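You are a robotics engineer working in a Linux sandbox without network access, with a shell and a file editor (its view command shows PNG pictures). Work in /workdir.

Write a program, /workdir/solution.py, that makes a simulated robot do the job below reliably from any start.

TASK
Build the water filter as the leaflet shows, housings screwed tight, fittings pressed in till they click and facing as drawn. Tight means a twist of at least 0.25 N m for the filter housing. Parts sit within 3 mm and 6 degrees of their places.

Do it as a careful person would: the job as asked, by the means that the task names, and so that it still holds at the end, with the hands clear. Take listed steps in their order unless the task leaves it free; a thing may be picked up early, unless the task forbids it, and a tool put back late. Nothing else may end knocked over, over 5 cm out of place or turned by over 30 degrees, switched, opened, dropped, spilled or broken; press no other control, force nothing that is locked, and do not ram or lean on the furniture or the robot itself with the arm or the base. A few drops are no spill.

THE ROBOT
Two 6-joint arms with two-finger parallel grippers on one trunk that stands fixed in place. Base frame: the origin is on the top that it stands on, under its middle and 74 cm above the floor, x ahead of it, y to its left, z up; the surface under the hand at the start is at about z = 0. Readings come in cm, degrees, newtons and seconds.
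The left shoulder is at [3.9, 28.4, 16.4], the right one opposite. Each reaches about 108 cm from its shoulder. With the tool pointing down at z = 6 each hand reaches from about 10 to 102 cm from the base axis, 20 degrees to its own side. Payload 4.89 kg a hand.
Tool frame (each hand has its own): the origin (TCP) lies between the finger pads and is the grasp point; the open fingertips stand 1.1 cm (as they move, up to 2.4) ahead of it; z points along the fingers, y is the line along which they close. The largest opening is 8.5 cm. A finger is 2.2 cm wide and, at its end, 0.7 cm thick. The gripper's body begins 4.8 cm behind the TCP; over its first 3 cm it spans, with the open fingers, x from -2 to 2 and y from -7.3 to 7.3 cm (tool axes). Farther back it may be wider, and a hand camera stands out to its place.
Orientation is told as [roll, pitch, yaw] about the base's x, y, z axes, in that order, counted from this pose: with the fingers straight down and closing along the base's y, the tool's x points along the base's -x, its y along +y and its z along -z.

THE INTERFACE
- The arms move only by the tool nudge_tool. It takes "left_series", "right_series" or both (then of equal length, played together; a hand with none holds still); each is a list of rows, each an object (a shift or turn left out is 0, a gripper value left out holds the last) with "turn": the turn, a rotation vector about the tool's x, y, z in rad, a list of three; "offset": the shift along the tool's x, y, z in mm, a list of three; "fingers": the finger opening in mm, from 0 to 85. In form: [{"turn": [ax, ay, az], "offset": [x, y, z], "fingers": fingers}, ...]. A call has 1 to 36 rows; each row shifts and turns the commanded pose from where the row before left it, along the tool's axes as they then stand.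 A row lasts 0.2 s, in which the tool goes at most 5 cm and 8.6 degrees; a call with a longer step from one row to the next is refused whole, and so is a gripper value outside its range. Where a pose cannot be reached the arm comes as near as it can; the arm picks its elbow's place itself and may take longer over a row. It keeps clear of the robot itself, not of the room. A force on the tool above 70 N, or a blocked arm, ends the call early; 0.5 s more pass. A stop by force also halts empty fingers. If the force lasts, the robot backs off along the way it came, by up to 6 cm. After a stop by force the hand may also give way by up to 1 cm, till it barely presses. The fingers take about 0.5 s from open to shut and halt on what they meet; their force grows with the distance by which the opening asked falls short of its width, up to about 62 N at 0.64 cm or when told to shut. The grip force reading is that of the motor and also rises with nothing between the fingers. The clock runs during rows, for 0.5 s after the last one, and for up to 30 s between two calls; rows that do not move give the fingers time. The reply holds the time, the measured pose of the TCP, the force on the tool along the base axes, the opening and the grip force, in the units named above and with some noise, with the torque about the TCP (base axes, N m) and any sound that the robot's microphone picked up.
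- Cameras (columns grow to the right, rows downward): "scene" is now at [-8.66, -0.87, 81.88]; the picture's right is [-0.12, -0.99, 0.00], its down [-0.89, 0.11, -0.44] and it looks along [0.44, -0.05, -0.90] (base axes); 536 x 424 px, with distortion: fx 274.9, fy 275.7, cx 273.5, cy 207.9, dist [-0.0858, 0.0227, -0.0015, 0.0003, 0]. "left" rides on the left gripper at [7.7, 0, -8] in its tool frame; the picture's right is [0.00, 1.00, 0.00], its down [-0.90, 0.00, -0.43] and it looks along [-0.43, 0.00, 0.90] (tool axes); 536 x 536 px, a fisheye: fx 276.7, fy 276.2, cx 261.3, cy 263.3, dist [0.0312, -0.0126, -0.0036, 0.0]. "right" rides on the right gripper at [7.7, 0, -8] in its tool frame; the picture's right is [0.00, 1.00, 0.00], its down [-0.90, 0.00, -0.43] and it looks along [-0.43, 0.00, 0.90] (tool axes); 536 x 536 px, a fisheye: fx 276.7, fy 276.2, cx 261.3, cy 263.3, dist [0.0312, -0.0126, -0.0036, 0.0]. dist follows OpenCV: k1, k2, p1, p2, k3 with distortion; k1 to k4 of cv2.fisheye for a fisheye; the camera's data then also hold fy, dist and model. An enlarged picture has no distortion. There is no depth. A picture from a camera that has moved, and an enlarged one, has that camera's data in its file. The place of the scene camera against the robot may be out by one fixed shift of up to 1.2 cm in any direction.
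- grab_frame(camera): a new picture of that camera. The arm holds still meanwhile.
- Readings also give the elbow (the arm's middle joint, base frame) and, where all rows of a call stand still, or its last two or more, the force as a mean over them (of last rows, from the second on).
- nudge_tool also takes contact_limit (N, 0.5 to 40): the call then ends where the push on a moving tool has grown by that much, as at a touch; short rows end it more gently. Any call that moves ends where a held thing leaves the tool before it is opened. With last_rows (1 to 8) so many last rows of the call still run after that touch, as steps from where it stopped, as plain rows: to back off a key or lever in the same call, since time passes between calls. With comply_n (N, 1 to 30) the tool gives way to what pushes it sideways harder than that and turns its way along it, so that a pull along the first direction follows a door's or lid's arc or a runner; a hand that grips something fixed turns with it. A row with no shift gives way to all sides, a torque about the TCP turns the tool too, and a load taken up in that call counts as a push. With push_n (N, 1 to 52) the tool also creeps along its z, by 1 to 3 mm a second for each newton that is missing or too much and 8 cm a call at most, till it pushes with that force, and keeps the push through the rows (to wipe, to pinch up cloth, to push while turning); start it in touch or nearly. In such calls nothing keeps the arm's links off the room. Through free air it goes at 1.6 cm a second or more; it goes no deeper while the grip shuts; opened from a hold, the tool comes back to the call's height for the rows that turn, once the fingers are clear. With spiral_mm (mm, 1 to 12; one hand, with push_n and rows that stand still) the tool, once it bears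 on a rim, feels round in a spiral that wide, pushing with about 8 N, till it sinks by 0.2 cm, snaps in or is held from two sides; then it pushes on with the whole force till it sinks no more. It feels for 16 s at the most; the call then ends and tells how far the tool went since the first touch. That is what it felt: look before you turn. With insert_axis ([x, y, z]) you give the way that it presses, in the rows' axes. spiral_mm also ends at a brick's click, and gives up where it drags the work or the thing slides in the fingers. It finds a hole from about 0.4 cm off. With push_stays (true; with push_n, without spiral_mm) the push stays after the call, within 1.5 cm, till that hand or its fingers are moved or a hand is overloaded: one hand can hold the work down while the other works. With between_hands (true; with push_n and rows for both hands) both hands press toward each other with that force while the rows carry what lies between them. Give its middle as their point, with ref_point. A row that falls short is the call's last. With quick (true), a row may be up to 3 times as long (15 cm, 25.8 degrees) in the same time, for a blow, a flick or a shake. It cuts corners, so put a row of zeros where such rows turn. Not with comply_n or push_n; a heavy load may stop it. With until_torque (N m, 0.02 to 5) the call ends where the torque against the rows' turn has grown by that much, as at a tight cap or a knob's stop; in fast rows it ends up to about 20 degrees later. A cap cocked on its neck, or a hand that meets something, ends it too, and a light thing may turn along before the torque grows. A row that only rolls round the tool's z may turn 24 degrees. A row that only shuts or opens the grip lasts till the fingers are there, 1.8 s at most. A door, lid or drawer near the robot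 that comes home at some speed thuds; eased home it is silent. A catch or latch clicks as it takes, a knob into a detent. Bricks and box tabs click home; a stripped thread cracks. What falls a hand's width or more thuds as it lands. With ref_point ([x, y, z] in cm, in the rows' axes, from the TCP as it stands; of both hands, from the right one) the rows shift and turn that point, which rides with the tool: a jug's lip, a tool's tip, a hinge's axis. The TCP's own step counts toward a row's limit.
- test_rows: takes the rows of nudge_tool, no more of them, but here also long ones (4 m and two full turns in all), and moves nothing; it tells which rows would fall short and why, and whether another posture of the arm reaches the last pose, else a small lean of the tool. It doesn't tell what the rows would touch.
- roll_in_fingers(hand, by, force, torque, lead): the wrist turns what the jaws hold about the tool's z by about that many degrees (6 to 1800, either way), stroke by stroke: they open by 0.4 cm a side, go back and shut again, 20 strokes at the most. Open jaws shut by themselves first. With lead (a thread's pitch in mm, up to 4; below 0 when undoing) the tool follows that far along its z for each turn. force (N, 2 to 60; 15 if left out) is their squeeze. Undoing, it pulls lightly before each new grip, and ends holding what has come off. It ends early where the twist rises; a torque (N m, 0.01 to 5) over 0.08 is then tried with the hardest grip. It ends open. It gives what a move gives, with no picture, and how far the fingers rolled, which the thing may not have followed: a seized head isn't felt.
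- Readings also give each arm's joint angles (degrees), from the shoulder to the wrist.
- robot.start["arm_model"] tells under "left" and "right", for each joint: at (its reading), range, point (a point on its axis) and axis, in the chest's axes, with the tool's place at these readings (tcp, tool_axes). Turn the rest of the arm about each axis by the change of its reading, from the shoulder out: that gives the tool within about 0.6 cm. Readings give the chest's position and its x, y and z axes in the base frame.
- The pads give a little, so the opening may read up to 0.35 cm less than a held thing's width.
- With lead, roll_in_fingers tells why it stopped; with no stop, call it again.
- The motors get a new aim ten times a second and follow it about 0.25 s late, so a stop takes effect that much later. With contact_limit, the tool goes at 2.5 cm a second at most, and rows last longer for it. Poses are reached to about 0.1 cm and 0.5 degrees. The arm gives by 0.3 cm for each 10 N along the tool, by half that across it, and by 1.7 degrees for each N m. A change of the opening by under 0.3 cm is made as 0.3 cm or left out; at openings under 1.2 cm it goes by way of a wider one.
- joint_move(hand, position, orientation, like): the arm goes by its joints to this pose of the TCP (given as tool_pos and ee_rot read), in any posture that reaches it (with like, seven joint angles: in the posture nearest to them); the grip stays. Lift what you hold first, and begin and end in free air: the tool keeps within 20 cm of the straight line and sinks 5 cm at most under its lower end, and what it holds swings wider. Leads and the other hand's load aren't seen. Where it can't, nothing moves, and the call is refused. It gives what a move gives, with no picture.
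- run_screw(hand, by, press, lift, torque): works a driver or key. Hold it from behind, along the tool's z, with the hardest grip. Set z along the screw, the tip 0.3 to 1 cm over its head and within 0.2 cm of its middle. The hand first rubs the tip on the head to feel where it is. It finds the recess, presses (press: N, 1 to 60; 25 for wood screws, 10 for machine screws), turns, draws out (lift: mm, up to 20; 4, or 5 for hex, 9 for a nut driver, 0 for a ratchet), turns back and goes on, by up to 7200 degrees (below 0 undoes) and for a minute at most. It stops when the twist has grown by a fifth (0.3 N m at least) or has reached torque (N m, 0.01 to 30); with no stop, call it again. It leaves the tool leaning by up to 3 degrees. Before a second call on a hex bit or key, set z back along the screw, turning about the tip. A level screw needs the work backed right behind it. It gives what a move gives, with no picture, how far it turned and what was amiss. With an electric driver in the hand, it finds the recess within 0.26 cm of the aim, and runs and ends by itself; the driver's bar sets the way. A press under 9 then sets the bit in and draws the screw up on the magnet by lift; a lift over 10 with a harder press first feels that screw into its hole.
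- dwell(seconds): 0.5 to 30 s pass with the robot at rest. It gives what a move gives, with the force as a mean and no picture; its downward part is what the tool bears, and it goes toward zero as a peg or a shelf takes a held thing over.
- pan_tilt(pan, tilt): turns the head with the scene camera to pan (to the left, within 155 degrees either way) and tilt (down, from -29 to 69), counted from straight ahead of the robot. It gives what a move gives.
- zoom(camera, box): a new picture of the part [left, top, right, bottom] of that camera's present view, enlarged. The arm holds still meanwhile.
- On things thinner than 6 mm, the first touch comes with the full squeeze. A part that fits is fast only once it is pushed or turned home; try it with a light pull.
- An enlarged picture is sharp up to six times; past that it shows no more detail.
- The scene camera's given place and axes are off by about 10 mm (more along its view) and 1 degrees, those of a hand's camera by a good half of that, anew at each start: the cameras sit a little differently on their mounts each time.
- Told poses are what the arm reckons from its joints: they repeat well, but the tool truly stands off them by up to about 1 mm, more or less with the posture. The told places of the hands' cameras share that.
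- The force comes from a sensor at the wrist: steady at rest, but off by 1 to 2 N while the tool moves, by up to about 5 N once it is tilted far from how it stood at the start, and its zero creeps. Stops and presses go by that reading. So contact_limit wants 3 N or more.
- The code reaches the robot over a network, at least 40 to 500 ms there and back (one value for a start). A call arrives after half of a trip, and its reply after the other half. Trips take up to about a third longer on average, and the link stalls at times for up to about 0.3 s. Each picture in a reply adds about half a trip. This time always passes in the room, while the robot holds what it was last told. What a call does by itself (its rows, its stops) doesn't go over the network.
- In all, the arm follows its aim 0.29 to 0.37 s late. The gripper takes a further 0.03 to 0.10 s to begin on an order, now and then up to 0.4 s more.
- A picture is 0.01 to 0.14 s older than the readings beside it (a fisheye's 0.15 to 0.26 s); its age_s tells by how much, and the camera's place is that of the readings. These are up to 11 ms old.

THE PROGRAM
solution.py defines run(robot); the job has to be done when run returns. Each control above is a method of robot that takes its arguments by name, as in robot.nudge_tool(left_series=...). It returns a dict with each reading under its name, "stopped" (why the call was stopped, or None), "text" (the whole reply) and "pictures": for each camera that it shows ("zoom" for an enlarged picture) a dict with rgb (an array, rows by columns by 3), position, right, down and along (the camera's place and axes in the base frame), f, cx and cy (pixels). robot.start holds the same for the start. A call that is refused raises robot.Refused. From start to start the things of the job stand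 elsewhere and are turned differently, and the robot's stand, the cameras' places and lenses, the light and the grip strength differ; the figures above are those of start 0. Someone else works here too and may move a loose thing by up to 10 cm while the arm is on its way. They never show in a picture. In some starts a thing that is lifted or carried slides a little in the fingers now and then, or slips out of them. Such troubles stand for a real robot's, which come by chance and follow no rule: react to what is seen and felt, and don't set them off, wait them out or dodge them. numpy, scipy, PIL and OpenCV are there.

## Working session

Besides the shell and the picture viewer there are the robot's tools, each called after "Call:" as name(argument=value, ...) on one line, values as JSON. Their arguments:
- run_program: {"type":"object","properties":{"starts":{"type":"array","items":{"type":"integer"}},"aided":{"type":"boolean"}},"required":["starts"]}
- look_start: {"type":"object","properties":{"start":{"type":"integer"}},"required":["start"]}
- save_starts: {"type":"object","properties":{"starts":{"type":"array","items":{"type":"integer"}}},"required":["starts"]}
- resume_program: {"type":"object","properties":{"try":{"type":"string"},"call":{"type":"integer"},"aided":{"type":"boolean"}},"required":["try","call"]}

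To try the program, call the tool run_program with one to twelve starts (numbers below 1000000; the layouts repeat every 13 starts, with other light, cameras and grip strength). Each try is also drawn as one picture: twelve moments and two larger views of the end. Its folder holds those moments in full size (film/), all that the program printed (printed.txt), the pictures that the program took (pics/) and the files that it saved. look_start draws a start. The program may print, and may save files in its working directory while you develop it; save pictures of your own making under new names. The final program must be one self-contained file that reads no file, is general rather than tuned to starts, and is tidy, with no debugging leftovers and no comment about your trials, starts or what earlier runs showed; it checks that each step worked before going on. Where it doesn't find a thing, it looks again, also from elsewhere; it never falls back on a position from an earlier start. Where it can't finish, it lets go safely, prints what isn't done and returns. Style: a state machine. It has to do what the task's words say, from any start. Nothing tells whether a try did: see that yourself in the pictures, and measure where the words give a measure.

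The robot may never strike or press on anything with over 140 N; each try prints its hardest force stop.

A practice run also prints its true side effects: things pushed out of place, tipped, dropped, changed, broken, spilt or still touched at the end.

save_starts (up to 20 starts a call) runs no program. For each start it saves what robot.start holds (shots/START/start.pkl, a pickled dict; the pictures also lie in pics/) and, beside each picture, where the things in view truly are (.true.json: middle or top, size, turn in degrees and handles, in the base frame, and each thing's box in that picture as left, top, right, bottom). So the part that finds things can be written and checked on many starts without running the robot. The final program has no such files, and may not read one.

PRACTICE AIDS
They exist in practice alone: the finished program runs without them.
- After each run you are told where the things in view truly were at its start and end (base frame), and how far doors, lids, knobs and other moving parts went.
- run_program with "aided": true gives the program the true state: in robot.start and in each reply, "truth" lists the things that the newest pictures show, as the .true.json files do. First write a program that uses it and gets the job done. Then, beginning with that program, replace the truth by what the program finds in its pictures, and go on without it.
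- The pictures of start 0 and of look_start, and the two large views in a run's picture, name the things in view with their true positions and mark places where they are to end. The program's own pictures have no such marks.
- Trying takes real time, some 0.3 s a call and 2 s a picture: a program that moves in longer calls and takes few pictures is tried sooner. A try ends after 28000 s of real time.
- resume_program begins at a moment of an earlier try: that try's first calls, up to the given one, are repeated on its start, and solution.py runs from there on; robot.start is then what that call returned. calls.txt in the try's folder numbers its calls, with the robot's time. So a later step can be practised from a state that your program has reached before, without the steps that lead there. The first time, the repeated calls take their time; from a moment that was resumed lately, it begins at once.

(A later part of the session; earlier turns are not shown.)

```bash
cd /workdir && cat src/70_builder.py | sed -n 330,620p
```

```text
                hand.let_go(0, 4)
                return self.lose(self.thing)
        raise Trouble('there is no way to take the part')

    def bring(self):
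        """Carries the part to above its seat, or to above a place where it can be taken in a better way."""
        hand, thing, grasp, world = self.hand, self.thing, self.move.grasp, self.world
        as_held = Grasp(inverse(hand.grip), grasp.width, 0, grasp.approach, grasp.is_sure)
        move = Planner(self.hands, thing, [self.seat], in_hand=(hand, as_held)).first_move(12)
        if move:
            self.move.seat, self.move.target = move.seat, move.target
        seat, self.frame = self.move.seat, self.move.seat.frame(world)
        heights = [seat.shaft + 1.5]
        if seat is self.seat:
            top = max([BOSS_TOP] + [carry(other.T, other.kind.shape.skin()[:, :3])[:, 2].max() for other in world.things if other.seat])
            heights = np.linspace(max(top + 1.5 - seat.T[2, 3], heights[0]), heights[0], 3)
        if not any(hand.travel(self.tool_at(height), 12) for height in np.unique(heights)[::-1]):
            raise Trouble('there is no clear way to carry the part')
        self.check_grip()
        if seat is self.seat and self.base_is_gone():
            self.find_base()
            return self.finish if self.count_attempt() else self.bring
        return self.touch if seat is self.seat and thing.kind.shape is SPOUT else self.align

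    # ---- states: putting a part in

    def touch(self):
        """Sets the spout on its socket's rim to feel how far it has slid, which the camera can't see from behind it."""
        hand, mouth, aside = self.hand, self.seat.mouth, 0.9 * self.hand.T[:3, 1]
        hand.settle(shifted(self.tool_at(self.height()), aside))
        hand.feel(shifted(self.tool_at(mouth - 0.6), aside), 4, 0.2)
        hand.grip = hand.firm_grip
        slide = self.height() - mouth
        hand.straight(raised(hand.aim, 1.2), rest=1)
        if not -0.4 < slide < 2.5:
            raise Trouble('the part does not find the rim of its seat')
        hand.firm_grip = inverse(hand.T) @ raised(hand.T @ hand.grip, -slide)
        self.check_grip()
        return self.align

    def align(self):
        """Brings the part just over the mouth of its seat; over a deep holder it takes aim at the top first."""
        seat = self.move.seat
        self.frame = seat.frame(self.world)
        self.hand.settle(self.tool_at(max(self.height(), seat.shaft + HOVER)))
        if seat is not self.seat and seat.shaft > seat.mouth:
            self.hover(seat.shaft)
        self.hover(seat.mouth)
        return self.hook if seat.fit == 'hook' else self.insert

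    def hook(self):
        """Hooks a gasket's far side over its boss, and draws the near side after it."""
        hand = self.hand
        centre = (self.frame @ self.move.target)[:3, 3]
        far = unit((centre - hand.T[:3, 3]) * (1, 1, 0))

        def tilted(height, shift):
            return shifted(pivoted(self.tool_at(height), turn(cross(Z, far), HOOK_TILT), centre + Z * height), shift * far)

        hand.settle(tilted(self.seat.mouth + HOVER, 0.1), hand.grip[:3, 3])
        hand.feel(tilted(self.seat.mouth - 0.7, 0.1), 4, 0.1)
        hand.straight(tilted(self.height() + 0.05, -0.08), rest=2)
        return self.release

    def insert(self):
        """Lowers the part into its seat, feeling round for the mouth if it bears on the rim."""
        hand, seat = self.hand, self.move.seat
        hand.feel(self.tool_at(seat.landing - (0.4 if seat.mouth else 1.0)), 20 if seat.fit == 'push' else 5, 0.2)
        if seat.mouth and seat.fit != 'screw' and self.height() > seat.mouth - 0.3 and hand.has_load():
            hand.play([hand.aim] * 2, push_n=20 if seat.fit in ('push', 'click') else 9, spiral_mm=4,
                      insert_axis=(-hand.T[2, :3]).tolist())
            if seat.fit != 'push' and self.height() > seat.mouth - 0.3:
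                raise Trouble('the part does not go into its seat')
        return self.push if seat.fit in ('push', 'click') else self.release

    def swivel(self):
        """Turns a fitting that has not clicked yet, so that it faces as drawn."""
        hand, part = self.hand, self.hand.T @ self.hand.grip
        self.thing.turned = -self.yaw_error(part)
        if abs(self.thing.turned) > 1:
            hand.play([pivoted(hand.aim, turn(Z, a), part[:3, 3]) for a in np.linspace(0, self.thing.turned, 12)], until_torque=0.3)
        return self.push

    def push(self):
        """Pushes the part straight home: firmly, and then harder unless it has clicked.

        At a second try it may slide through the fingers until the palm bears on it."""
        hand = self.hand
        for force in (25, 40):
            if hand.has_load() and not self.link.clicked:
                hand.feel(raised(hand.aim, (self.tool_at(-4.5 if self.thing.pushes else -1.7) - hand.aim)[2, 3]), force, 0.2)
        hand.straight(hand.T)
        if self.seat.fit == 'click' and not self.link.clicked and np.hypot(*self.offset()[:2]) > 0.35:
            raise Trouble('the part has gone down beside its seat')
        return self.release

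    def release(self):
        """Lets the part go where it is."""
        hand, thing, slide = self.hand, self.thing, max(-self.height(), 0)
        thing.T = raised(hand.T @ hand.grip, slide)
        thing.seat = thing.seat or (self.seat if self.move.seat is self.seat else None)
        thing.stays += [thing.centre] if self.move.seat.support == 'table' else []
        hand.let_go(LET_GO, self.move.grasp.approach + slide)
        return self.inspect if thing.seat else self.choose

    def inspect(self):
        """Looks at how the part sits in its seat, and decides what it still needs."""
        hand, thing, seat, kind = self.hand, self.thing, self.seat, self.thing.kind
        if self.count_attempt():
            return self.finish
        home, width = self.world.base @ seat.T, 2 * kind.shape.size + 12
        middle = carry(home, kind.shape.centre)
        views = hand.look(middle, max(25, 3.5 * kind.shape.size), width, 2, [hand.picture(middle, width)],
                          (kind.shape, home, self.world.bodies(thing)))
        if not self.follow_base(views):
            self.find_base()
            return self.inspect
        home, others = self.world.base @ seat.T, self.world.bodies(thing)

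        def reading(height, slack, credit=0.0):
            T = fit(kind.shape, raised(home, height), views, [0.25, 0.12, 0.06, 0.04], slack, others, kind.tint)
            return kind.likeness(T, views, others) + credit, T

        found = [reading(height, (0.4, 0.4, 0.4, 8, 8, 6)) for height in np.linspace(0, seat.mouth, 4)]
        thing.score, thing.T = max(found + [reading(0, (0.02, 0.02, 0.005, 0.1, 0.1, 6), 0.06)], key=lambda pair: pair[0])
        foot, middle = (carry(thing.T, point) - carry(home, point) for point in (0 * Z, kind.shape.centre))
        height, centred = foot[2], thing.score > FOUND - 0.1 and min(np.hypot(*foot[:2]), np.hypot(*middle[:2])) < 0.35
        entered = centred and height < seat.mouth - 0.3
        askew = abs(self.yaw_error(thing.T)) if entered else 0
        if seat.fit == 'click' and self.link.clicked:
            self.flaws += [f'the facing of the {seat.name}'] if askew > 6 else []
            return self.accept
        if askew > 3.5 and not thing.turned:
            return self.pick
        if centred and seat.fit == 'screw':
            return self.screw
        if entered and seat.fit != 'click' and (height < 0.55 if thing.pressed else height < 0.2 and tilt(thing.T) < 5):
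            return self.accept
        pushes_allowed = (5 if entered else int(centred)) if seat.fit == 'hook' else int(entered)
        if thing.pushes < pushes_allowed or (entered and height < seat.mouth / 2):
            return self.press if kind.shape in PRESSES else self.pick
        thing.seat = None
        return self.locate

    def press(self):
        """Pushes the part down with the fingertips; on a ring, one of them bears on its highest side."""
        thing, grasp = self.thing, PRESSES[self.thing.kind.shape]
        stances = np.array(sorted(self.world.base @ self.seat.T @ SPINS, key=lambda T: -abs(T[:2, 1] @ thing.T[:2, 2])))
        for count, hand in itertools.product((6, len(stances)), (self.hand, self.hand.other)):
            best = station(hand, thing, stances[:count], grasp, 0, 0)[1]
            if best is not None:
                break
        else:
            raise Trouble('there is no way to press the part')
        self.use(hand).fingers(grasp.width)
        hand.go(raised(stances[best] @ grasp.G, 2.5))
        view = hand.picture(stances[best][:3, 3] + Z, 12)
        base = refit(BASE, self.world.base, [view], (0.3, 0.3, 0.1, 0.3, 0.3, 1), [other.body for other in self.world.things])[1]
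        down = base @ inverse(self.world.base) @ stances[best] @ grasp.G
        hand.settle(raised(down, 2.2))
        hand.feel(raised(down, -1.2), 35)
        if self.seat.fit in ('push', 'click') and not self.link.clicked and (hand.T - down)[2, 3] > -0.4:
            hand.play([hand.aim] * 8, push_n=48)
        thing.pushes, thing.pressed = thing.pushes + 1, abs((hand.T - down)[2, 3]) < 0.25
        hand.straight(raised(down, 5), rest=1)
        return self.inspect

    def wrench(self):
        """The hand that can turn the housing furthest in one stroke, with the stroke's first and last wrist angle."""
        offers, top = [], pose(np.r_[self.thing.centre[:2], SCREW_HEIGHT], DOWN)
        bodies = self.world.bodies(self.thing) + self.world.room
        for hand in (self.hand, self.hand.other):
            def is_free(angle):
                T = hand.rolled(top, angle)
                return T is not None and hand.can_take([T, raised(T, 4)]) and crowding([T], 7.0, bodies)[0] < 1
            runs = [list(run) for free, run in itertools.groupby(np.arange(-165, 166, 15) * hand.roll_sense, is_free) if free]
            offers += [(len(run), hand, run[0], run[-1]) for run in runs if len(run) > 5]
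        if not offers:
            raise Trouble('no hand can turn the housing')
        return max(offers, key=lambda offer: offer[0])[1:]

    def screw(self):
        """Turns the housing down, stroke by stroke, until it is tight."""
        hand, first, last = self.wrench()
        thing, top = self.thing, pose(np.r_[self.thing.centre[:2], SCREW_HEIGHT], DOWN)
        self.use(hand).fingers(7.0)
        hand.go(raised(hand.rolled(top, first), 4))
        view = hand.picture(thing.centre + 2 * Z, 17)
        thing.T = fit(HOUSING, thing.T, [view], [0.2, 0.1, 0.05], (0.2, 0.2, 0.05, 0.5, 0.5, 0), self.world.bodies(thing))
        top = pose(np.r_[carry(thing.T, 8 * Z)[:2], SCREW_HEIGHT], DOWN)
        hand.settle(raised(hand.rolled(top, first), 4))
        if hand.feel(hand.rolled(top, first), 8) > 0.3:
            raise Trouble('the hand met something on its way to the housing')
        stroke, seated = abs(last - first), False
        for _ in range(int(2 + 2000 / stroke)):
            hand.fingers(4.6)
            if not 4.95 < hand.width < 5.7:
                raise Trouble('the fingers did not shut on the housing')
            if seated and self.tighten():
                hand.aim = hand.T
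                hand.let_go(1.2, 5)
                return self.accept
            if not seated:
                quick = np.clip(FREE_TURNING - thing.turned, 0, stroke)
                seated = any(hand.spin(degrees, step, push_n=push, until_torque=0.15)
                             for degrees, step, push in ((quick, 22, 6), (stroke - quick, 3.5, 12)) if degrees > 1)
            else:
                seated = False
            thing.turned += abs(hand.q[5] - first)
            hand.fingers(6.5)
            hand.aim = hand.T
            hand.straight(hand.rolled(top, hand.q[5]))
            hand.spin((first - hand.q[5]) * hand.roll_sense, 23)
        raise Trouble('the housing does not get tight')

    def tighten(self):
        """Turns on in small steps. Tells whether the twist has become tight; it is left standing then."""
        for _ in range(20):
            self.hand.play([self.hand.aim @ flat_pose(0, 0, 1.5)] * 3, push_n=15)
            if self.hand.reading('wrist_torque')[2] > TIGHT:
                return True
        return False

    def accept(self):
        """Notes that the part is home."""
        self.thing.seat, self.thing.T = self.seat, self.world.base @ self.seat.T
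        self.todo.pop(0)
        self.thing, self.attempts, self.link.clicked = None, 0, False
        return self.sight if self.todo else self.finish

    # ---- states: when something went wrong, and the end

    def recover(self):
        """Frees the hand, and goes on from what is still known."""
        hand, thing = self.hand, self.thing
        if self.count_attempt():
            return self.finish
        if not self.world.things:
            return self.overview
        hand.play([hand.aim] * 3)
        hand.aim = hand.T
        if hand.has_load() and (thing.seat or self.link.clicked):
            return self.release
        if hand.has_load():
            now, lifted = hand.tool_gaps([hand.aim, raised(hand.aim, LIFT)])
            if lifted > min(now, 0.5):
                hand.feel(raised(hand.aim, LIFT), 15)
            if self.second_chance:
                self.second_chance = False
                self.check_grip()
                return self.bring
            self.set_down()
            return self.sight
        slipped = hand.held
        if slipped:
            thing.T = hand.T @ hand.grip
            if np.linalg.norm((self.world.base @ self.seat.T - thing.T)[:2, 3]) < 1:
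                thing.seat = self.seat
        hand.let_go(LET_GO, 4)
        if thing and thing.seat:
            return self.inspect
        if slipped:
            self.lose(thing)
        return self.sight

    def finish(self):
        """Leaves the hands empty and clear, and tells what is not done."""
        for hand in (self.hand, self.hand.other) if self.world.room else ():
            with contextlib.suppress(Trouble):
                if hand.has_load():
                    self.set_down()
                hand.held = None
                hand.park()
        left_over = self.flaws + [seat.name for seat in self.todo]
        print('Not done: ' + ', '.join(left_over) if left_over else 'The filter is built.')
        return None


def run(robot):
    Builder(robot).run()
```

```bash
cd /workdir && cat src/40_arm.py
```

```text
# ------------------------------------------------------------------------------------ the arms

DOWN = np.diag([-1.0, 1.0, -1.0])
PAD_LENGTH, PAD_HALF_WIDTH, WIDEST = 3.75, 1.1, 8.5
ROW_SHIFT, ROW_TURN, ROWS_PER_CALL, FINEST_STEP = 4.6, 8.2, 36, 0.1


def fingertip(opening):
    """How far the fingertips stand ahead of the TCP."""
    return np.sqrt(5.715 ** 2 - (opening / 2 - 0.535) ** 2) - 3.265


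def pad_marks(opening):
    """The lines of the finger pads that show sharply to the hand's own camera."""
    lines = np.array([[(1.1, 0.145, -3.6), (1.1, 0.145, -0.4)], [(1.1, 0.655, -3.4), (1.1, 0.655, -0.5)],
                      [(-1.1, 0, -3.5), (-1.1, 0, -0.5)], [(1.1, 0.1, -0.3), (1.1, 0.6, -0.3)],
                      [(1.1, 0.2, -3.69), (1.1, 0.6, -3.69)]]) + (0, opening / 2, fingertip(opening))
    return Shape(lines=np.vstack([lines, lines * (1, -1, 1)]), step=0.06)


class Gripper:
    """The gripper at one opening: as a shape that hides things, and as balls that may not touch any."""

    _known = {}

    @classmethod
    def at(cls, opening):
        opening = round(float(np.clip(opening, 0, WIDEST)) * 20) / 20
        if opening not in cls._known:
            cls._known[opening] = cls(opening)
        return cls._known[opening]

    def __init__(self, opening):
        y, tip = opening / 2, fingertip(opening)
        knuckle, pivot = np.array([0, y + 0.8, tip - 4.5]), np.array([0, 1.3, -8.0])
        elbow = np.array([0, y + 2.75, tip - 5.25])
        crank = np.array([0, np.interp(opening, (0, 4, 8.5), (5.8, 6.3, 6.6)), -6.5 - 0.29 * opening])
        pad = [(x, y + dy, tip - dz, 0) for x in (-1.1, -0.37, 0.37, 1.1) for dy in (0, 0.7)
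               for dz in (0, 0.55, 1.2, 2.0, 2.9, PAD_LENGTH)]
        finger = [(x, y + 1.35, tip - dz, 0) for x in (-0.8, 0, 0.8) for dz in (0.75, 1.5, 2.4, 3.3)]
        for start, end, count, spread in ((knuckle, pivot, 6, (-1.3, 0, 1.3)), (knuckle, elbow, 3, (-0.7, 0.7)),
                                          (elbow, crank, 5, (-0.6, 0.6))):
            for k, centre in enumerate(np.linspace(start, end, count)):
                finger += [np.r_[centre + X * x * (0.65 if k == 0 else 1), 0.65] for x in spread]
        finger += [(0, 1, -6.4, 1.6), (0, 2.4, -8.5, 2.1), (-3.9, 0.8, -9.9, 1.7), (-3.9, 0.8, -11.3, 1.7),
                   (8.2, 0.9, -10.2, 1.95), (2.3, 1.6, -11.7, 1.3), (-2.3, 1.6, -11.7, 1.3)]
        half = np.vstack([pad, finger])
        self.balls = np.vstack([half, half * (1, -1, 1, 1), [(5.3, 0, -12, 1)],
                                [(0, 0, z, 4) for z in (-13.5, -16, -19, -22)]])
        self.hull = self.balls[(self.balls[:, 3] > 1) | (np.arange(len(self.balls)) % 3 == 0)]
        self.on_pad = np.zeros(len(self.balls), bool)
        self.on_pad[:len(pad)] = self.on_pad[len(half):len(half) + len(pad)] = True
        boxes = [box((-1.15, s * y, tip - PAD_LENGTH - 0.5), (1.15, s * (y + 1.4), tip)) for s in (-1, 1)]
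        boxes.append(box((-2, -2.6, -11), (2, 2.6, -4.8)))
        tubes = [tube((a + X * x) * (1, s, 1), (b + X * x) * (1, s, 1), 0.75) for s in (-1, 1)
                 for a, b, x in ((knuckle, pivot, 1.25), (knuckle, pivot, 0), (knuckle, elbow, 0.7), (elbow, crank, 0.6))]
        self.shape = Shape(tubes, boxes)


class Trouble(Exception):
    """A step did not go as planned."""


class Link:
    """The line to the robot. It keeps the newest readings and notes when a click is heard."""

    def __init__(self, robot):
        self.robot, self.readings, self.clicked = robot, robot.start, False

    def call(self, tool, **arguments):
        try:
            reply = getattr(self.robot, tool)(**arguments)
        except self.robot.Refused as refusal:
            raise Trouble(f'{tool} was refused: {refusal}') from refusal
        if 'left_tool_pos' in reply:
            self.readings = reply
        self.clicked |= any(sound in str(reply.get('heard')) for sound in ('snap', 'click'))
        return reply


class Arm:
    """One arm: its readings, its kinematics, and moves along given poses."""

    def __init__(self, link, side):
        self.link, self.side = link, side
        start = link.robot.start
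        model, self.real = start['arm_model'][side], [0, 1, 3, 4, 5, 6]
        chest = pose(start['chest position'], np.array(start['chest axes']).T)
        self.points = carry(chest, model['point'])[self.real]
        self.axes = unit(np.array(model['axis'])[self.real] @ chest[:3, :3].T)
        self.zero, self.limits = np.array(model['at'])[self.real], np.array(model['range'])[self.real] + (5, -5)
        self.home = chest @ pose(model['tcp'], Rotation.from_matrix(np.array(model['tool_axes']).T).as_matrix())
        p, a = self.points, self.axes
        self.wrist = p[5] + a[5] * ((p[4] - p[5]) @ a[5])
        self.roll_sense = np.sign(a[5] @ self.home[:3, 2])
        self.outward = 1 if side == 'left' else -1
        self.aim = self.T
        self.camera = Camera(side, start['pictures'][side])
        self.mount = inverse(self.T) @ told_pose(start['pictures'][side])

    def reading(self, name):
        return np.array(self.link.readings[f'{self.side}_{name}'], float)

    @property
    def T(self):
        return pose(self.reading('tool_pos'), Rotation.from_euler('xyz', self.reading('ee_rot'), True).as_matrix() @ DOWN)

    @property
    def q(self):
        return self.reading('joint angles')[self.real]

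    @property
    def width(self):
        return float(self.reading('grip_width'))

    def joints(self, T, margin=0.0):
        """The joint angles for a tool pose in the arm's usual posture; None if it can't be taken."""
        p, a = self.points, self.axes
        G = T @ inverse(self.home)
        wrist = carry(G, self.wrist)
        out, offset = (wrist - p[0]) * (1, 1, 0), (self.wrist - p[0]) @ a[1]
        if np.linalg.norm(out) < abs(offset) + 3:
            return None
        lean = np.degrees(np.arccos(offset / np.linalg.norm(out)))
        t0 = angle_about(a[0], a[1], out) - lean * np.sign(angle_about(a[0], a[1], self.wrist - p[0]))
        back = turn(a[0], -t0)
        wrist, R = p[0] + back @ (wrist - p[0]), back @ G[:3, :3]
        hinge = cross(a[1], R @ a[5])
        if np.linalg.norm(hinge) < 0.25:
            return None
        bend = angle_about(a[1], a[4], unit(hinge) * np.sign(a[4] @ cross(a[1], a[5])))
        level = turn(a[1], bend)
        t4 = angle_about(a[4], a[5], level.T @ R @ a[5])
        t5 = angle_about(a[5], a[4], turn(a[4], -t4) @ level.T @ R @ a[4])
        upper, fore, span = (v - a[1] * (v @ a[1]) for v in
                             (p[2] - p[1], p[3] - p[2], wrist + level @ (p[3] - self.wrist) - p[1]))
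        cos = (span @ span - upper @ upper - fore @ fore) / (2 * np.linalg.norm(upper) * np.linalg.norm(fore))
        if abs(cos) > 0.97:
            return None
        rest = angle_about(a[1], upper, fore)
        fold = np.sign(rest) * np.degrees(np.arccos(cos)) - rest
        t1 = angle_about(a[1], upper + turn(a[1], fold) @ fore, span)
        q = self.zero + [t0, t1, fold * np.sign(a[2] @ a[1]), (bend - t1 - fold) * np.sign(a[3] @ a[1]), t4, t5]
        middle = self.limits.mean(axis=1)
        q = middle + wrap(q - middle)
        return q if ((q > self.limits[:, 0] + margin) & (q < self.limits[:, 1] - margin)).all() else None

    def bones(self, q):
        """The links as (start, end, radius), from the foot to the wrist."""
        p, frames, G = self.points, [], np.eye(4)
        for point, axis, degrees in zip(p, self.axes, q - self.zero):
            G = G @ pivoted(np.eye(4), turn(axis, degrees), point)
            frames.append(G)
        shoulder, elbow, forearm, hinge, wrist = (carry(frames[k], v) for k, v in
                                                  ((0, p[1]), (1, p[2]), (2, p[3]), (3, p[4]), (4, self.wrist)))
        upper = carry(frames[1], p[2] + self.axes[1] * ((p[1] - p[2]) @ self.axes[1]))
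        return [(p[0] * (1, 1, 0), p[0], 7.0), (p[0], shoulder, 7.0), (shoulder, upper, 6.0), (upper, elbow, 6.5),
                (elbow, forearm, 4.6), (forearm + 2.6 * unit(forearm - hinge), hinge, 4.6),
                (hinge + 1.5 * unit(hinge - wrist), wrist, 4.6)]

    def links(self, q):
        return Shape([tube(a - r * unit(b - a), b + r * unit(b - a), r) for a, b, r in self.bones(q)]), np.eye(4)

    def pieces(self):
        """The arm and its gripper as they now stand, as (shape, pose)."""
        return [self.links(self.q), (Gripper.at(self.width).shape, self.T)]

    def rolled(self, T, last_joint):
        """T turned about the tool's z so that the last joint stands at that angle."""
        q = self.joints(T, -11)
        return None if q is None else T @ flat_pose(0, 0, (last_joint - q[5]) * self.roll_sense)

    def line(self, A, B, fineness=1):
        """Closely spaced poses on the straight way from A to B, on which the last joint stays within its range."""
        qa, qb = self.joints(A, -11), self.joints(B, -11)
        if qa is None or qb is None:
            return None
        lean = turn_vector(swing(A[:3, 2], B[:3, 2]))
        n = fineness * int(1 + max(np.linalg.norm(B[:3, 3] - A[:3, 3]) / 1.5, np.linalg.norm(lean) / 2.5, abs(qb[5] - qa[5]) / 2.5))
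        poses = []
        for s in np.arange(1, n) / n:
            R = Rotation.from_rotvec(lean * s, True).as_matrix() @ A[:3, :3]
            poses.append(self.rolled(pose(A[:3, 3] + s * (B[:3, 3] - A[:3, 3]), R), qa[5] + s * (qb[5] - qa[5])))
            if poses[-1] is None:
                return None
        if max(turn_between(*pair) for pair in zip([A] + poses, poses + [B])) > ROW_TURN:
            return self.line(A, B, 2 * fineness) if fineness < 4 else None
        return poses + [B]

    def rows(self, poses, opening=None):
        rows, last = [], self.aim
        for T in poses:
            step = inverse(last) @ T
            rows.append({'offset': (10 * step[:3, 3]).tolist(), 'turn': np.radians(turn_vector(step[:3, :3])).tolist()})
            if opening is not None:
                rows[-1]['fingers'] = 10 * float(np.clip(opening, 0, WIDEST))
            last = T
        return rows

    def play(self, poses, opening=None, **options):
        """Moves through the poses, one row each. Returns why it ended early, or None."""
        for k in range(0, len(poses), ROWS_PER_CALL):
            batch = poses[k:k + ROWS_PER_CALL]
            reply = self.link.call('nudge_tool', **{self.side + '_series': self.rows(batch, opening)}, **options)
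            stopped = reply['stopped'] or ('out of reach' if 'out of reach' in reply['text'] else None)
            self.aim = self.T if stopped or 'push_n' in options else batch[-1]
            if stopped:
                return stopped
        return None

    def straight(self, T, stride=2.5, rest=0, **options):
        """A short straight move, followed by `rest` rows of standing still."""
        A = self.aim
        spin = turn_vector(A[:3, :3].T @ T[:3, :3])
        n = int(max(np.linalg.norm(T[:3, 3] - A[:3, 3]) / stride, np.linalg.norm(spin) / ROW_TURN)) + 1
        poses = [pose(A[:3, 3] + s * (T[:3, 3] - A[:3, 3]), A[:3, :3] @ Rotation.from_rotvec(spin * s, True).as_matrix())
                 for s in np.arange(1, n + 1) / n]
        return self.play(poses + [T] * rest, **options)

    def feel(self, T, force, stride=0.5):
        """Moves straight towards T until the tool meets that force. Returns how far from T it ended."""
        self.straight(T, stride, contact_limit=force)
        return np.linalg.norm(self.T[:3, 3] - T[:3, 3])

    def settle(self, T, point=(0, 0, 0)):
        """Moves to a pose close by in free air, and makes up for what is left over at a point of the tool."""
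        for _ in range(3):
            now = self.T
            miss = carry(T, point) - carry(now, point)
            rough = turn_between(now, T) > 0.7
            if not rough and np.abs(miss).max() < 0.62 * FINEST_STEP:
                break
            self.aim = now
            if self.straight(T if rough else shifted(now, np.round(miss / FINEST_STEP) * FINEST_STEP), rest=1):
                raise Trouble('the hand met something while taking aim')
        self.aim = T

    def spin(self, degrees, step, **options):
        """Rolls the tool about its own axis. Returns why it ended early, or None."""
        angles = np.linspace(0, degrees, 2 + int(abs(degrees) / step))[1:]
        for k in range(0, len(angles), ROWS_PER_CALL):
            start = self.aim @ flat_pose(0, 0, -angles[k - 1] if k else 0)
            stopped = self.play([start @ flat_pose(0, 0, a) for a in angles[k:k + ROWS_PER_CALL]], **options)
            if stopped:
                return stopped
        return None

    def fingers(self, opening):
        self.play([self.aim], opening)


def bone_balls(bones):
    return np.vstack([np.c_[np.linspace(a, b, n), np.full(n, r)] for a, b, r in bones
                      for n in [2 + int(np.linalg.norm(b - a) / r + 0.01)]])


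def bone_gap(balls, bones):
    """The least distance between balls and bones."""
    start, end, radius = (np.array(v) for v in zip(*bones))
    span, sight = end - start, balls[:, None, :3] - start
    part = np.clip((sight * span).sum(axis=2) / (span * span).sum(axis=1), 0, 1)
    return (np.linalg.norm(sight - part[..., None] * span, axis=2) - radius - balls[:, 3:]).min()


def paced(start, poses, strides):
    """Picks from closely spaced poses those that make rows of at most the given strides."""
    rows, last = [], start
    for T, ahead, stride in zip(poses, poses[1:], strides):
        if np.linalg.norm((ahead - last)[:3, 3]) > stride or turn_between(last, ahead) > ROW_TURN:
            rows.append(T)
            last = T
    return rows + poses[-1:]
```

```bash
cd /workdir && cat src/50_motion.py
```

```text
# ------------------------------------------------------------------------ moving among things

MAST = Shape([tube((0, 0, 0), (0, 0, 5.3), 5.3), tube((-3.5, 0, 10), (-11, 0, 80), 3.5)], [box((-8, -3, 4), (3.5, 3, 13.5))])
UNSEEN = Shape(boxes=[box((23, -60, 0), (60, 60, 19))])
GRIPPER_COVER = Shape([tube((2, 0, -24), (2, 0, 4), 10)])
WAY_MARGIN, LINK_MARGIN = 1.8, 2.0
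CLEAR_SIGHT = turn(Y, -12) @ Z


def share_in_sight(eye, shape, T, bodies):
    points = carry(T, shape.skin()[::max(1, len(shape.skin()) // 24), :3])
    hidden = np.zeros(len(points), bool)
    for other, place in bodies:
        back = inverse(place)
        hidden |= other.first_hit(carry(back, eye), carry(back, points)) < 0.98
    return 1 - hidden.mean()


class World:
    """What is known about the table: the filter base, the boards, the parts, and the room around."""

    def __init__(self):
        self.base, self.leaflet, self.boards, self.things, self.room = None, None, {}, [], []

    def bodies(self, *without):
        fixed = [(BOARDS[side], T) for side, T in self.boards.items()] + [(BASE, self.base)]
        return fixed + [thing.body for thing in self.things if thing not in without]

    def loose(self, kind=None):
        return [thing for thing in self.things if not thing.seat and kind in (None, thing.kind)]

    def missing(self):
        """How many parts of each kind have no known place."""
        counts = {kind: kind.count - sum(thing.kind is kind for thing in self.things) for kind in KINDS.values()}
        return {kind: count for kind, count in counts.items() if count}

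    def move_base(self, T):
        """Takes a new pose for the base, and with it for the parts that sit in it."""
        for thing in self.things:
            if thing.seat:
                thing.T = T @ inverse(self.base) @ thing.T
        self.base = T

    def set_room(self, *covers):
        """Shuts off the leaflet's stand, the walls with the window sill, the robot's mast, and the covers."""
        left, right = max(self.boards['left'][1, 3] + 28.5, 56.5), self.boards['right'][1, 3] - 45
        walls = [box((-50, left, 0), (100, 120, 150)), box((-50, left - 3, 45), (100, 120, 51)),
                 box((-50, -120, 0), (100, right, 150)), box((self.leaflet[0, 3] + 18, -120, 0), (120, 120, 150))]
        self.room = [(Shape(boxes=[box((-1, -22.5, -2), (16, 22.5, 31))]), self.leaflet)]
        self.room += [(shape, np.eye(4)) for shape in (Shape(boxes=walls), MAST, *covers)]


class Hand(Arm):
    """An arm that finds its own way among the things, with or without a load.

    Only one hand works at a time; the other one waits in its parking place."""

    def __init__(self, link, side, world):
        super().__init__(link, side)
        self.world, self.other, self.dice = world, None, np.random.default_rng(0)
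        self.held, self.grip, self.firm_grip, self.held_width = None, None, None, 0.0
        self.parking = pose((48, 36 * self.outward, 46), DOWN)
        self.parked = [self.links(self.joints(self.parking)), (GRIPPER_COVER, self.parking)]

    def link_gaps(self, poses, margin=0.0):
        """How far the arm keeps from the things, the room and the robot at each pose; None if one can't be taken."""
        hull, links, own = Gripper.at(WIDEST).hull, [], []
        for T, gripper in zip(poses, posed(hull, poses)):
            q = self.joints(T, margin)
            if q is None:
                return None
            bones = self.bones(q)
            links.append(np.vstack([bone_balls(bones[2:]), gripper]))
            own.append(min(bone_gap(gripper, bones[:3] + bones[4:5]), bone_gap(bone_balls(bones[5:]), bones[:3])))
        links = np.array(links)
        room = gaps(links[:, :-len(hull)], self.world.bodies(self.held) + self.world.room).min(axis=1)
        return np.min([own, room, gaps(links, self.other.parked, table=False).min(axis=1)], axis=0)

    def can_take(self, poses):
        found = self.link_gaps(poses, 1.5)
        return found is not None and found.min() >= LINK_MARGIN

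    def tool_gaps(self, poses):
        """How far the gripper and its load keep from the things at each pose."""
        balls = Gripper.at(self.width).balls
        if self.held:
            balls = np.vstack([balls, posed(self.held.kind.shape.skin(), [self.grip])[0]])
        return gaps(posed(balls, poses), self.world.bodies(self.held) + self.world.room).min(axis=1)

    @staticmethod
    def corners(A, B):
        """Lists of corners for a way from A to B, the low and direct ones first."""
        low, high = sorted((A[2, 3], B[2, 3]))
        yield []
        for height in np.r_[np.arange(low + 3, high, 4), high + np.array([0, 2.5, 5, 8, 12, 16, 21, 27])]:
            if height < 52:
                yield [raised(T, height - T[2, 3]) for T in (A, B) if T[2, 3] < height]
        for height, x in itertools.product((24, 34, 42), (32, 40, 48)):
            start, end = (raised(T, max(height, high) - T[2, 3]) for T in (A, B))
            yield [start, shifted(start, X * (x - A[0, 3])), shifted(end, X * (x - B[0, 3])), end]

    def way_out(self, T, is_clear):
        """Corners from T to an upright pose in the open, found by trying short random steps; empty if there are none."""
        side = self.outward * np.clip(self.outward * T[1, 3], -5, 32)
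        goal = self.rolled(pose((40, side, 38), DOWN), np.clip(self.joints(T, -11)[5], -150, 150))
        paths, grown = [[T]], True
        for _ in range(250):
            last = paths[-1][-1]
            for rest in ([raised(last, max(30 - last[2, 3], 1)), goal], [goal]) if grown else ():
                if is_clear([last] + rest):
                    return paths[-1] + rest
            path = paths[self.dice.integers(len(paths))]
            twist = np.r_[self.dice.normal(0, 3, 3) + Z - path[-1][:3, 2], self.dice.normal(0, 0.12, 3)]
            step = twisted(path[-1], twist, path[-1][:3, 3])
            grown = is_clear([path[-1], step])
            paths += [path + [step]] if grown else []
        return []

    def routes(self, A, B):
        """Clear ways from A to B, each as the poses of its rows: the plain ones, then winding ones with less room."""
        ends, link_ends = self.tool_gaps([A, B]), self.link_gaps([A, B], -11)
        if link_ends is None:
            return
        link_need = min(LINK_MARGIN, link_ends.min() - 0.3)

        def rows(stops, widening=0.04):
            found = []
            for start, end in zip(stops, stops[1:]):
                poses = self.line(start, end)
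                if poses is None:
                    return []
                places, free = np.array(poses)[:, :3, 3], self.tool_gaps(poses)
                need = np.minimum(*(gap - 0.15 + widening * np.linalg.norm(places - T[:3, 3], axis=1) for gap, T in zip(ends, (A, B))))
                links = self.link_gaps(poses) if (free >= np.minimum(need, WAY_MARGIN)).all() else None
                if links is None or links.min() < link_need:
                    return []
                found += paced(start, poses, np.clip(1.2 * np.minimum(free, links + 0.5), 1.5, ROW_SHIFT))
                found += [end] if free[-1] < WAY_MARGIN and end is not B else []
            return found

        yield from filter(None, (rows([A] + via + [B], 0.15) for via in self.corners(A, B)))
        for _ in range(2):
            tail = self.way_out(B, rows)
            head = tail and self.way_out(A, rows)
            yield from filter(None, [head and rows(head + tail[::-1])])

    def travel(self, T, patience=4, guarded=True):
        """Goes to T by a clear way, feeling its way at a low end. Returns False, without moving, if there is none."""
        self.aim = self.T
        for rows in itertools.islice(self.routes(self.aim, T), patience):
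            probe = [rows[k] for k in np.unique(np.linspace(0, len(rows) - 1, ROWS_PER_CALL).round().astype(int))]
            if 'fall short' not in self.link.call('test_rows', **{self.side + '_series': self.rows(probe)})['text']:
                near = [T[2, 3] < 20 and np.linalg.norm((row - T)[:3, 3]) < 6 for row in rows].count(True)
                stopped = (self.play(rows[:-near]) or self.play(rows[-near:] + [T], contact_limit=12) if near and guarded
                           else self.play(rows + [T] * 2))
                if stopped:
                    raise Trouble(f'the move ended early: {stopped}')
                return True
        return False

    def go(self, T):
        if not self.travel(T, 12):
            raise Trouble('there is no clear way')

    def park(self):
        if np.linalg.norm(self.T[:3, 3] - self.parking[:3, 3]) > 1:
            self.go(self.parking)

    def has_load(self):
        return self.held is not None and self.width > max(self.held_width - 0.3, self.held_width / 2)

    def let_go(self, spare, distance):
        """Opens the fingers by `spare` and draws the hand back along its own axis."""
        self.fingers(max(self.width, self.held_width if self.held else 0) + spare)
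        self.held = None
        self.straight(backed(self.aim, distance), 1.0, rest=1)

    def picture(self, point, width):
        """An enlarged picture of what lies round the point, placed by the tool's own reading."""
        part = self.camera.box_around(self.T @ self.mount, point, width)
        reply = self.link.call('zoom', camera=self.side, box=part)
        if self.held:
            self.held.T = self.T @ self.grip
        return View(self.camera, reply['pictures']['zoom'], self.T @ self.mount, self.pieces() + self.other.pieces())

    def look(self, point, distance, width, count, earlier=(), subject=None, rolling=0.0, along=(0, 0, 0)):
        """Adds pictures of the point to the earlier views, each from another side, until there are `count`.

        With a subject (shape, pose, bodies around it), it prefers places from which little of that is
        hidden; with `rolling`, places in which the camera is rolled differently; with `along`, a sight that way."""
        views = list(earlier)
        for _ in range(count - len(views)):
            offers, now = [], self.q
            for lean, azimuth in [(0, 0)] + [(18, a) for a in range(0, 360, 60)] + [(34, a) for a in range(0, 360, 30)]:
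                sight = turn(Z, azimuth) @ turn(Y, lean) @ -Z
                worth = min([angle(sight, point - view.eye) for view in views] + [45]) if views else -0.5 * lean
                worth += 70 * share_in_sight(point - distance * sight, *subject) if subject else 0
                worth += 40 * abs(sight @ along)
                for roll, more in itertools.product(range(0, 360, 45), (0, 8)):
                    R = turn(Z, roll) @ DOWN
                    R = swing(R @ CLEAR_SIGHT, sight) @ R
                    T = pose(point - (distance + more) * sight - R @ self.mount[:3, 3], R)
                    q = self.joints(T, 5)
                    if q is not None:
                        novelty = min([angle(R[:, 1], view.T[:3, 0]) for view in views] + [120])
                        effort = 0.07 * np.abs(q - now).max() + 0.1 * angle(R[:, 2], -Z) + 2 * more
                        offers.append((effort - worth - rolling * novelty, len(offers), T))
            clear = (T for _, _, T in sorted(offers) if self.tool_gaps([T])[0] > 3 and self.can_take([T]))
            if not any(self.travel(T, guarded=False) for T in itertools.islice(clear, 6)):
                raise Trouble('there is no place to look from')
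            views.append(self.picture(point, width))
        return views
```

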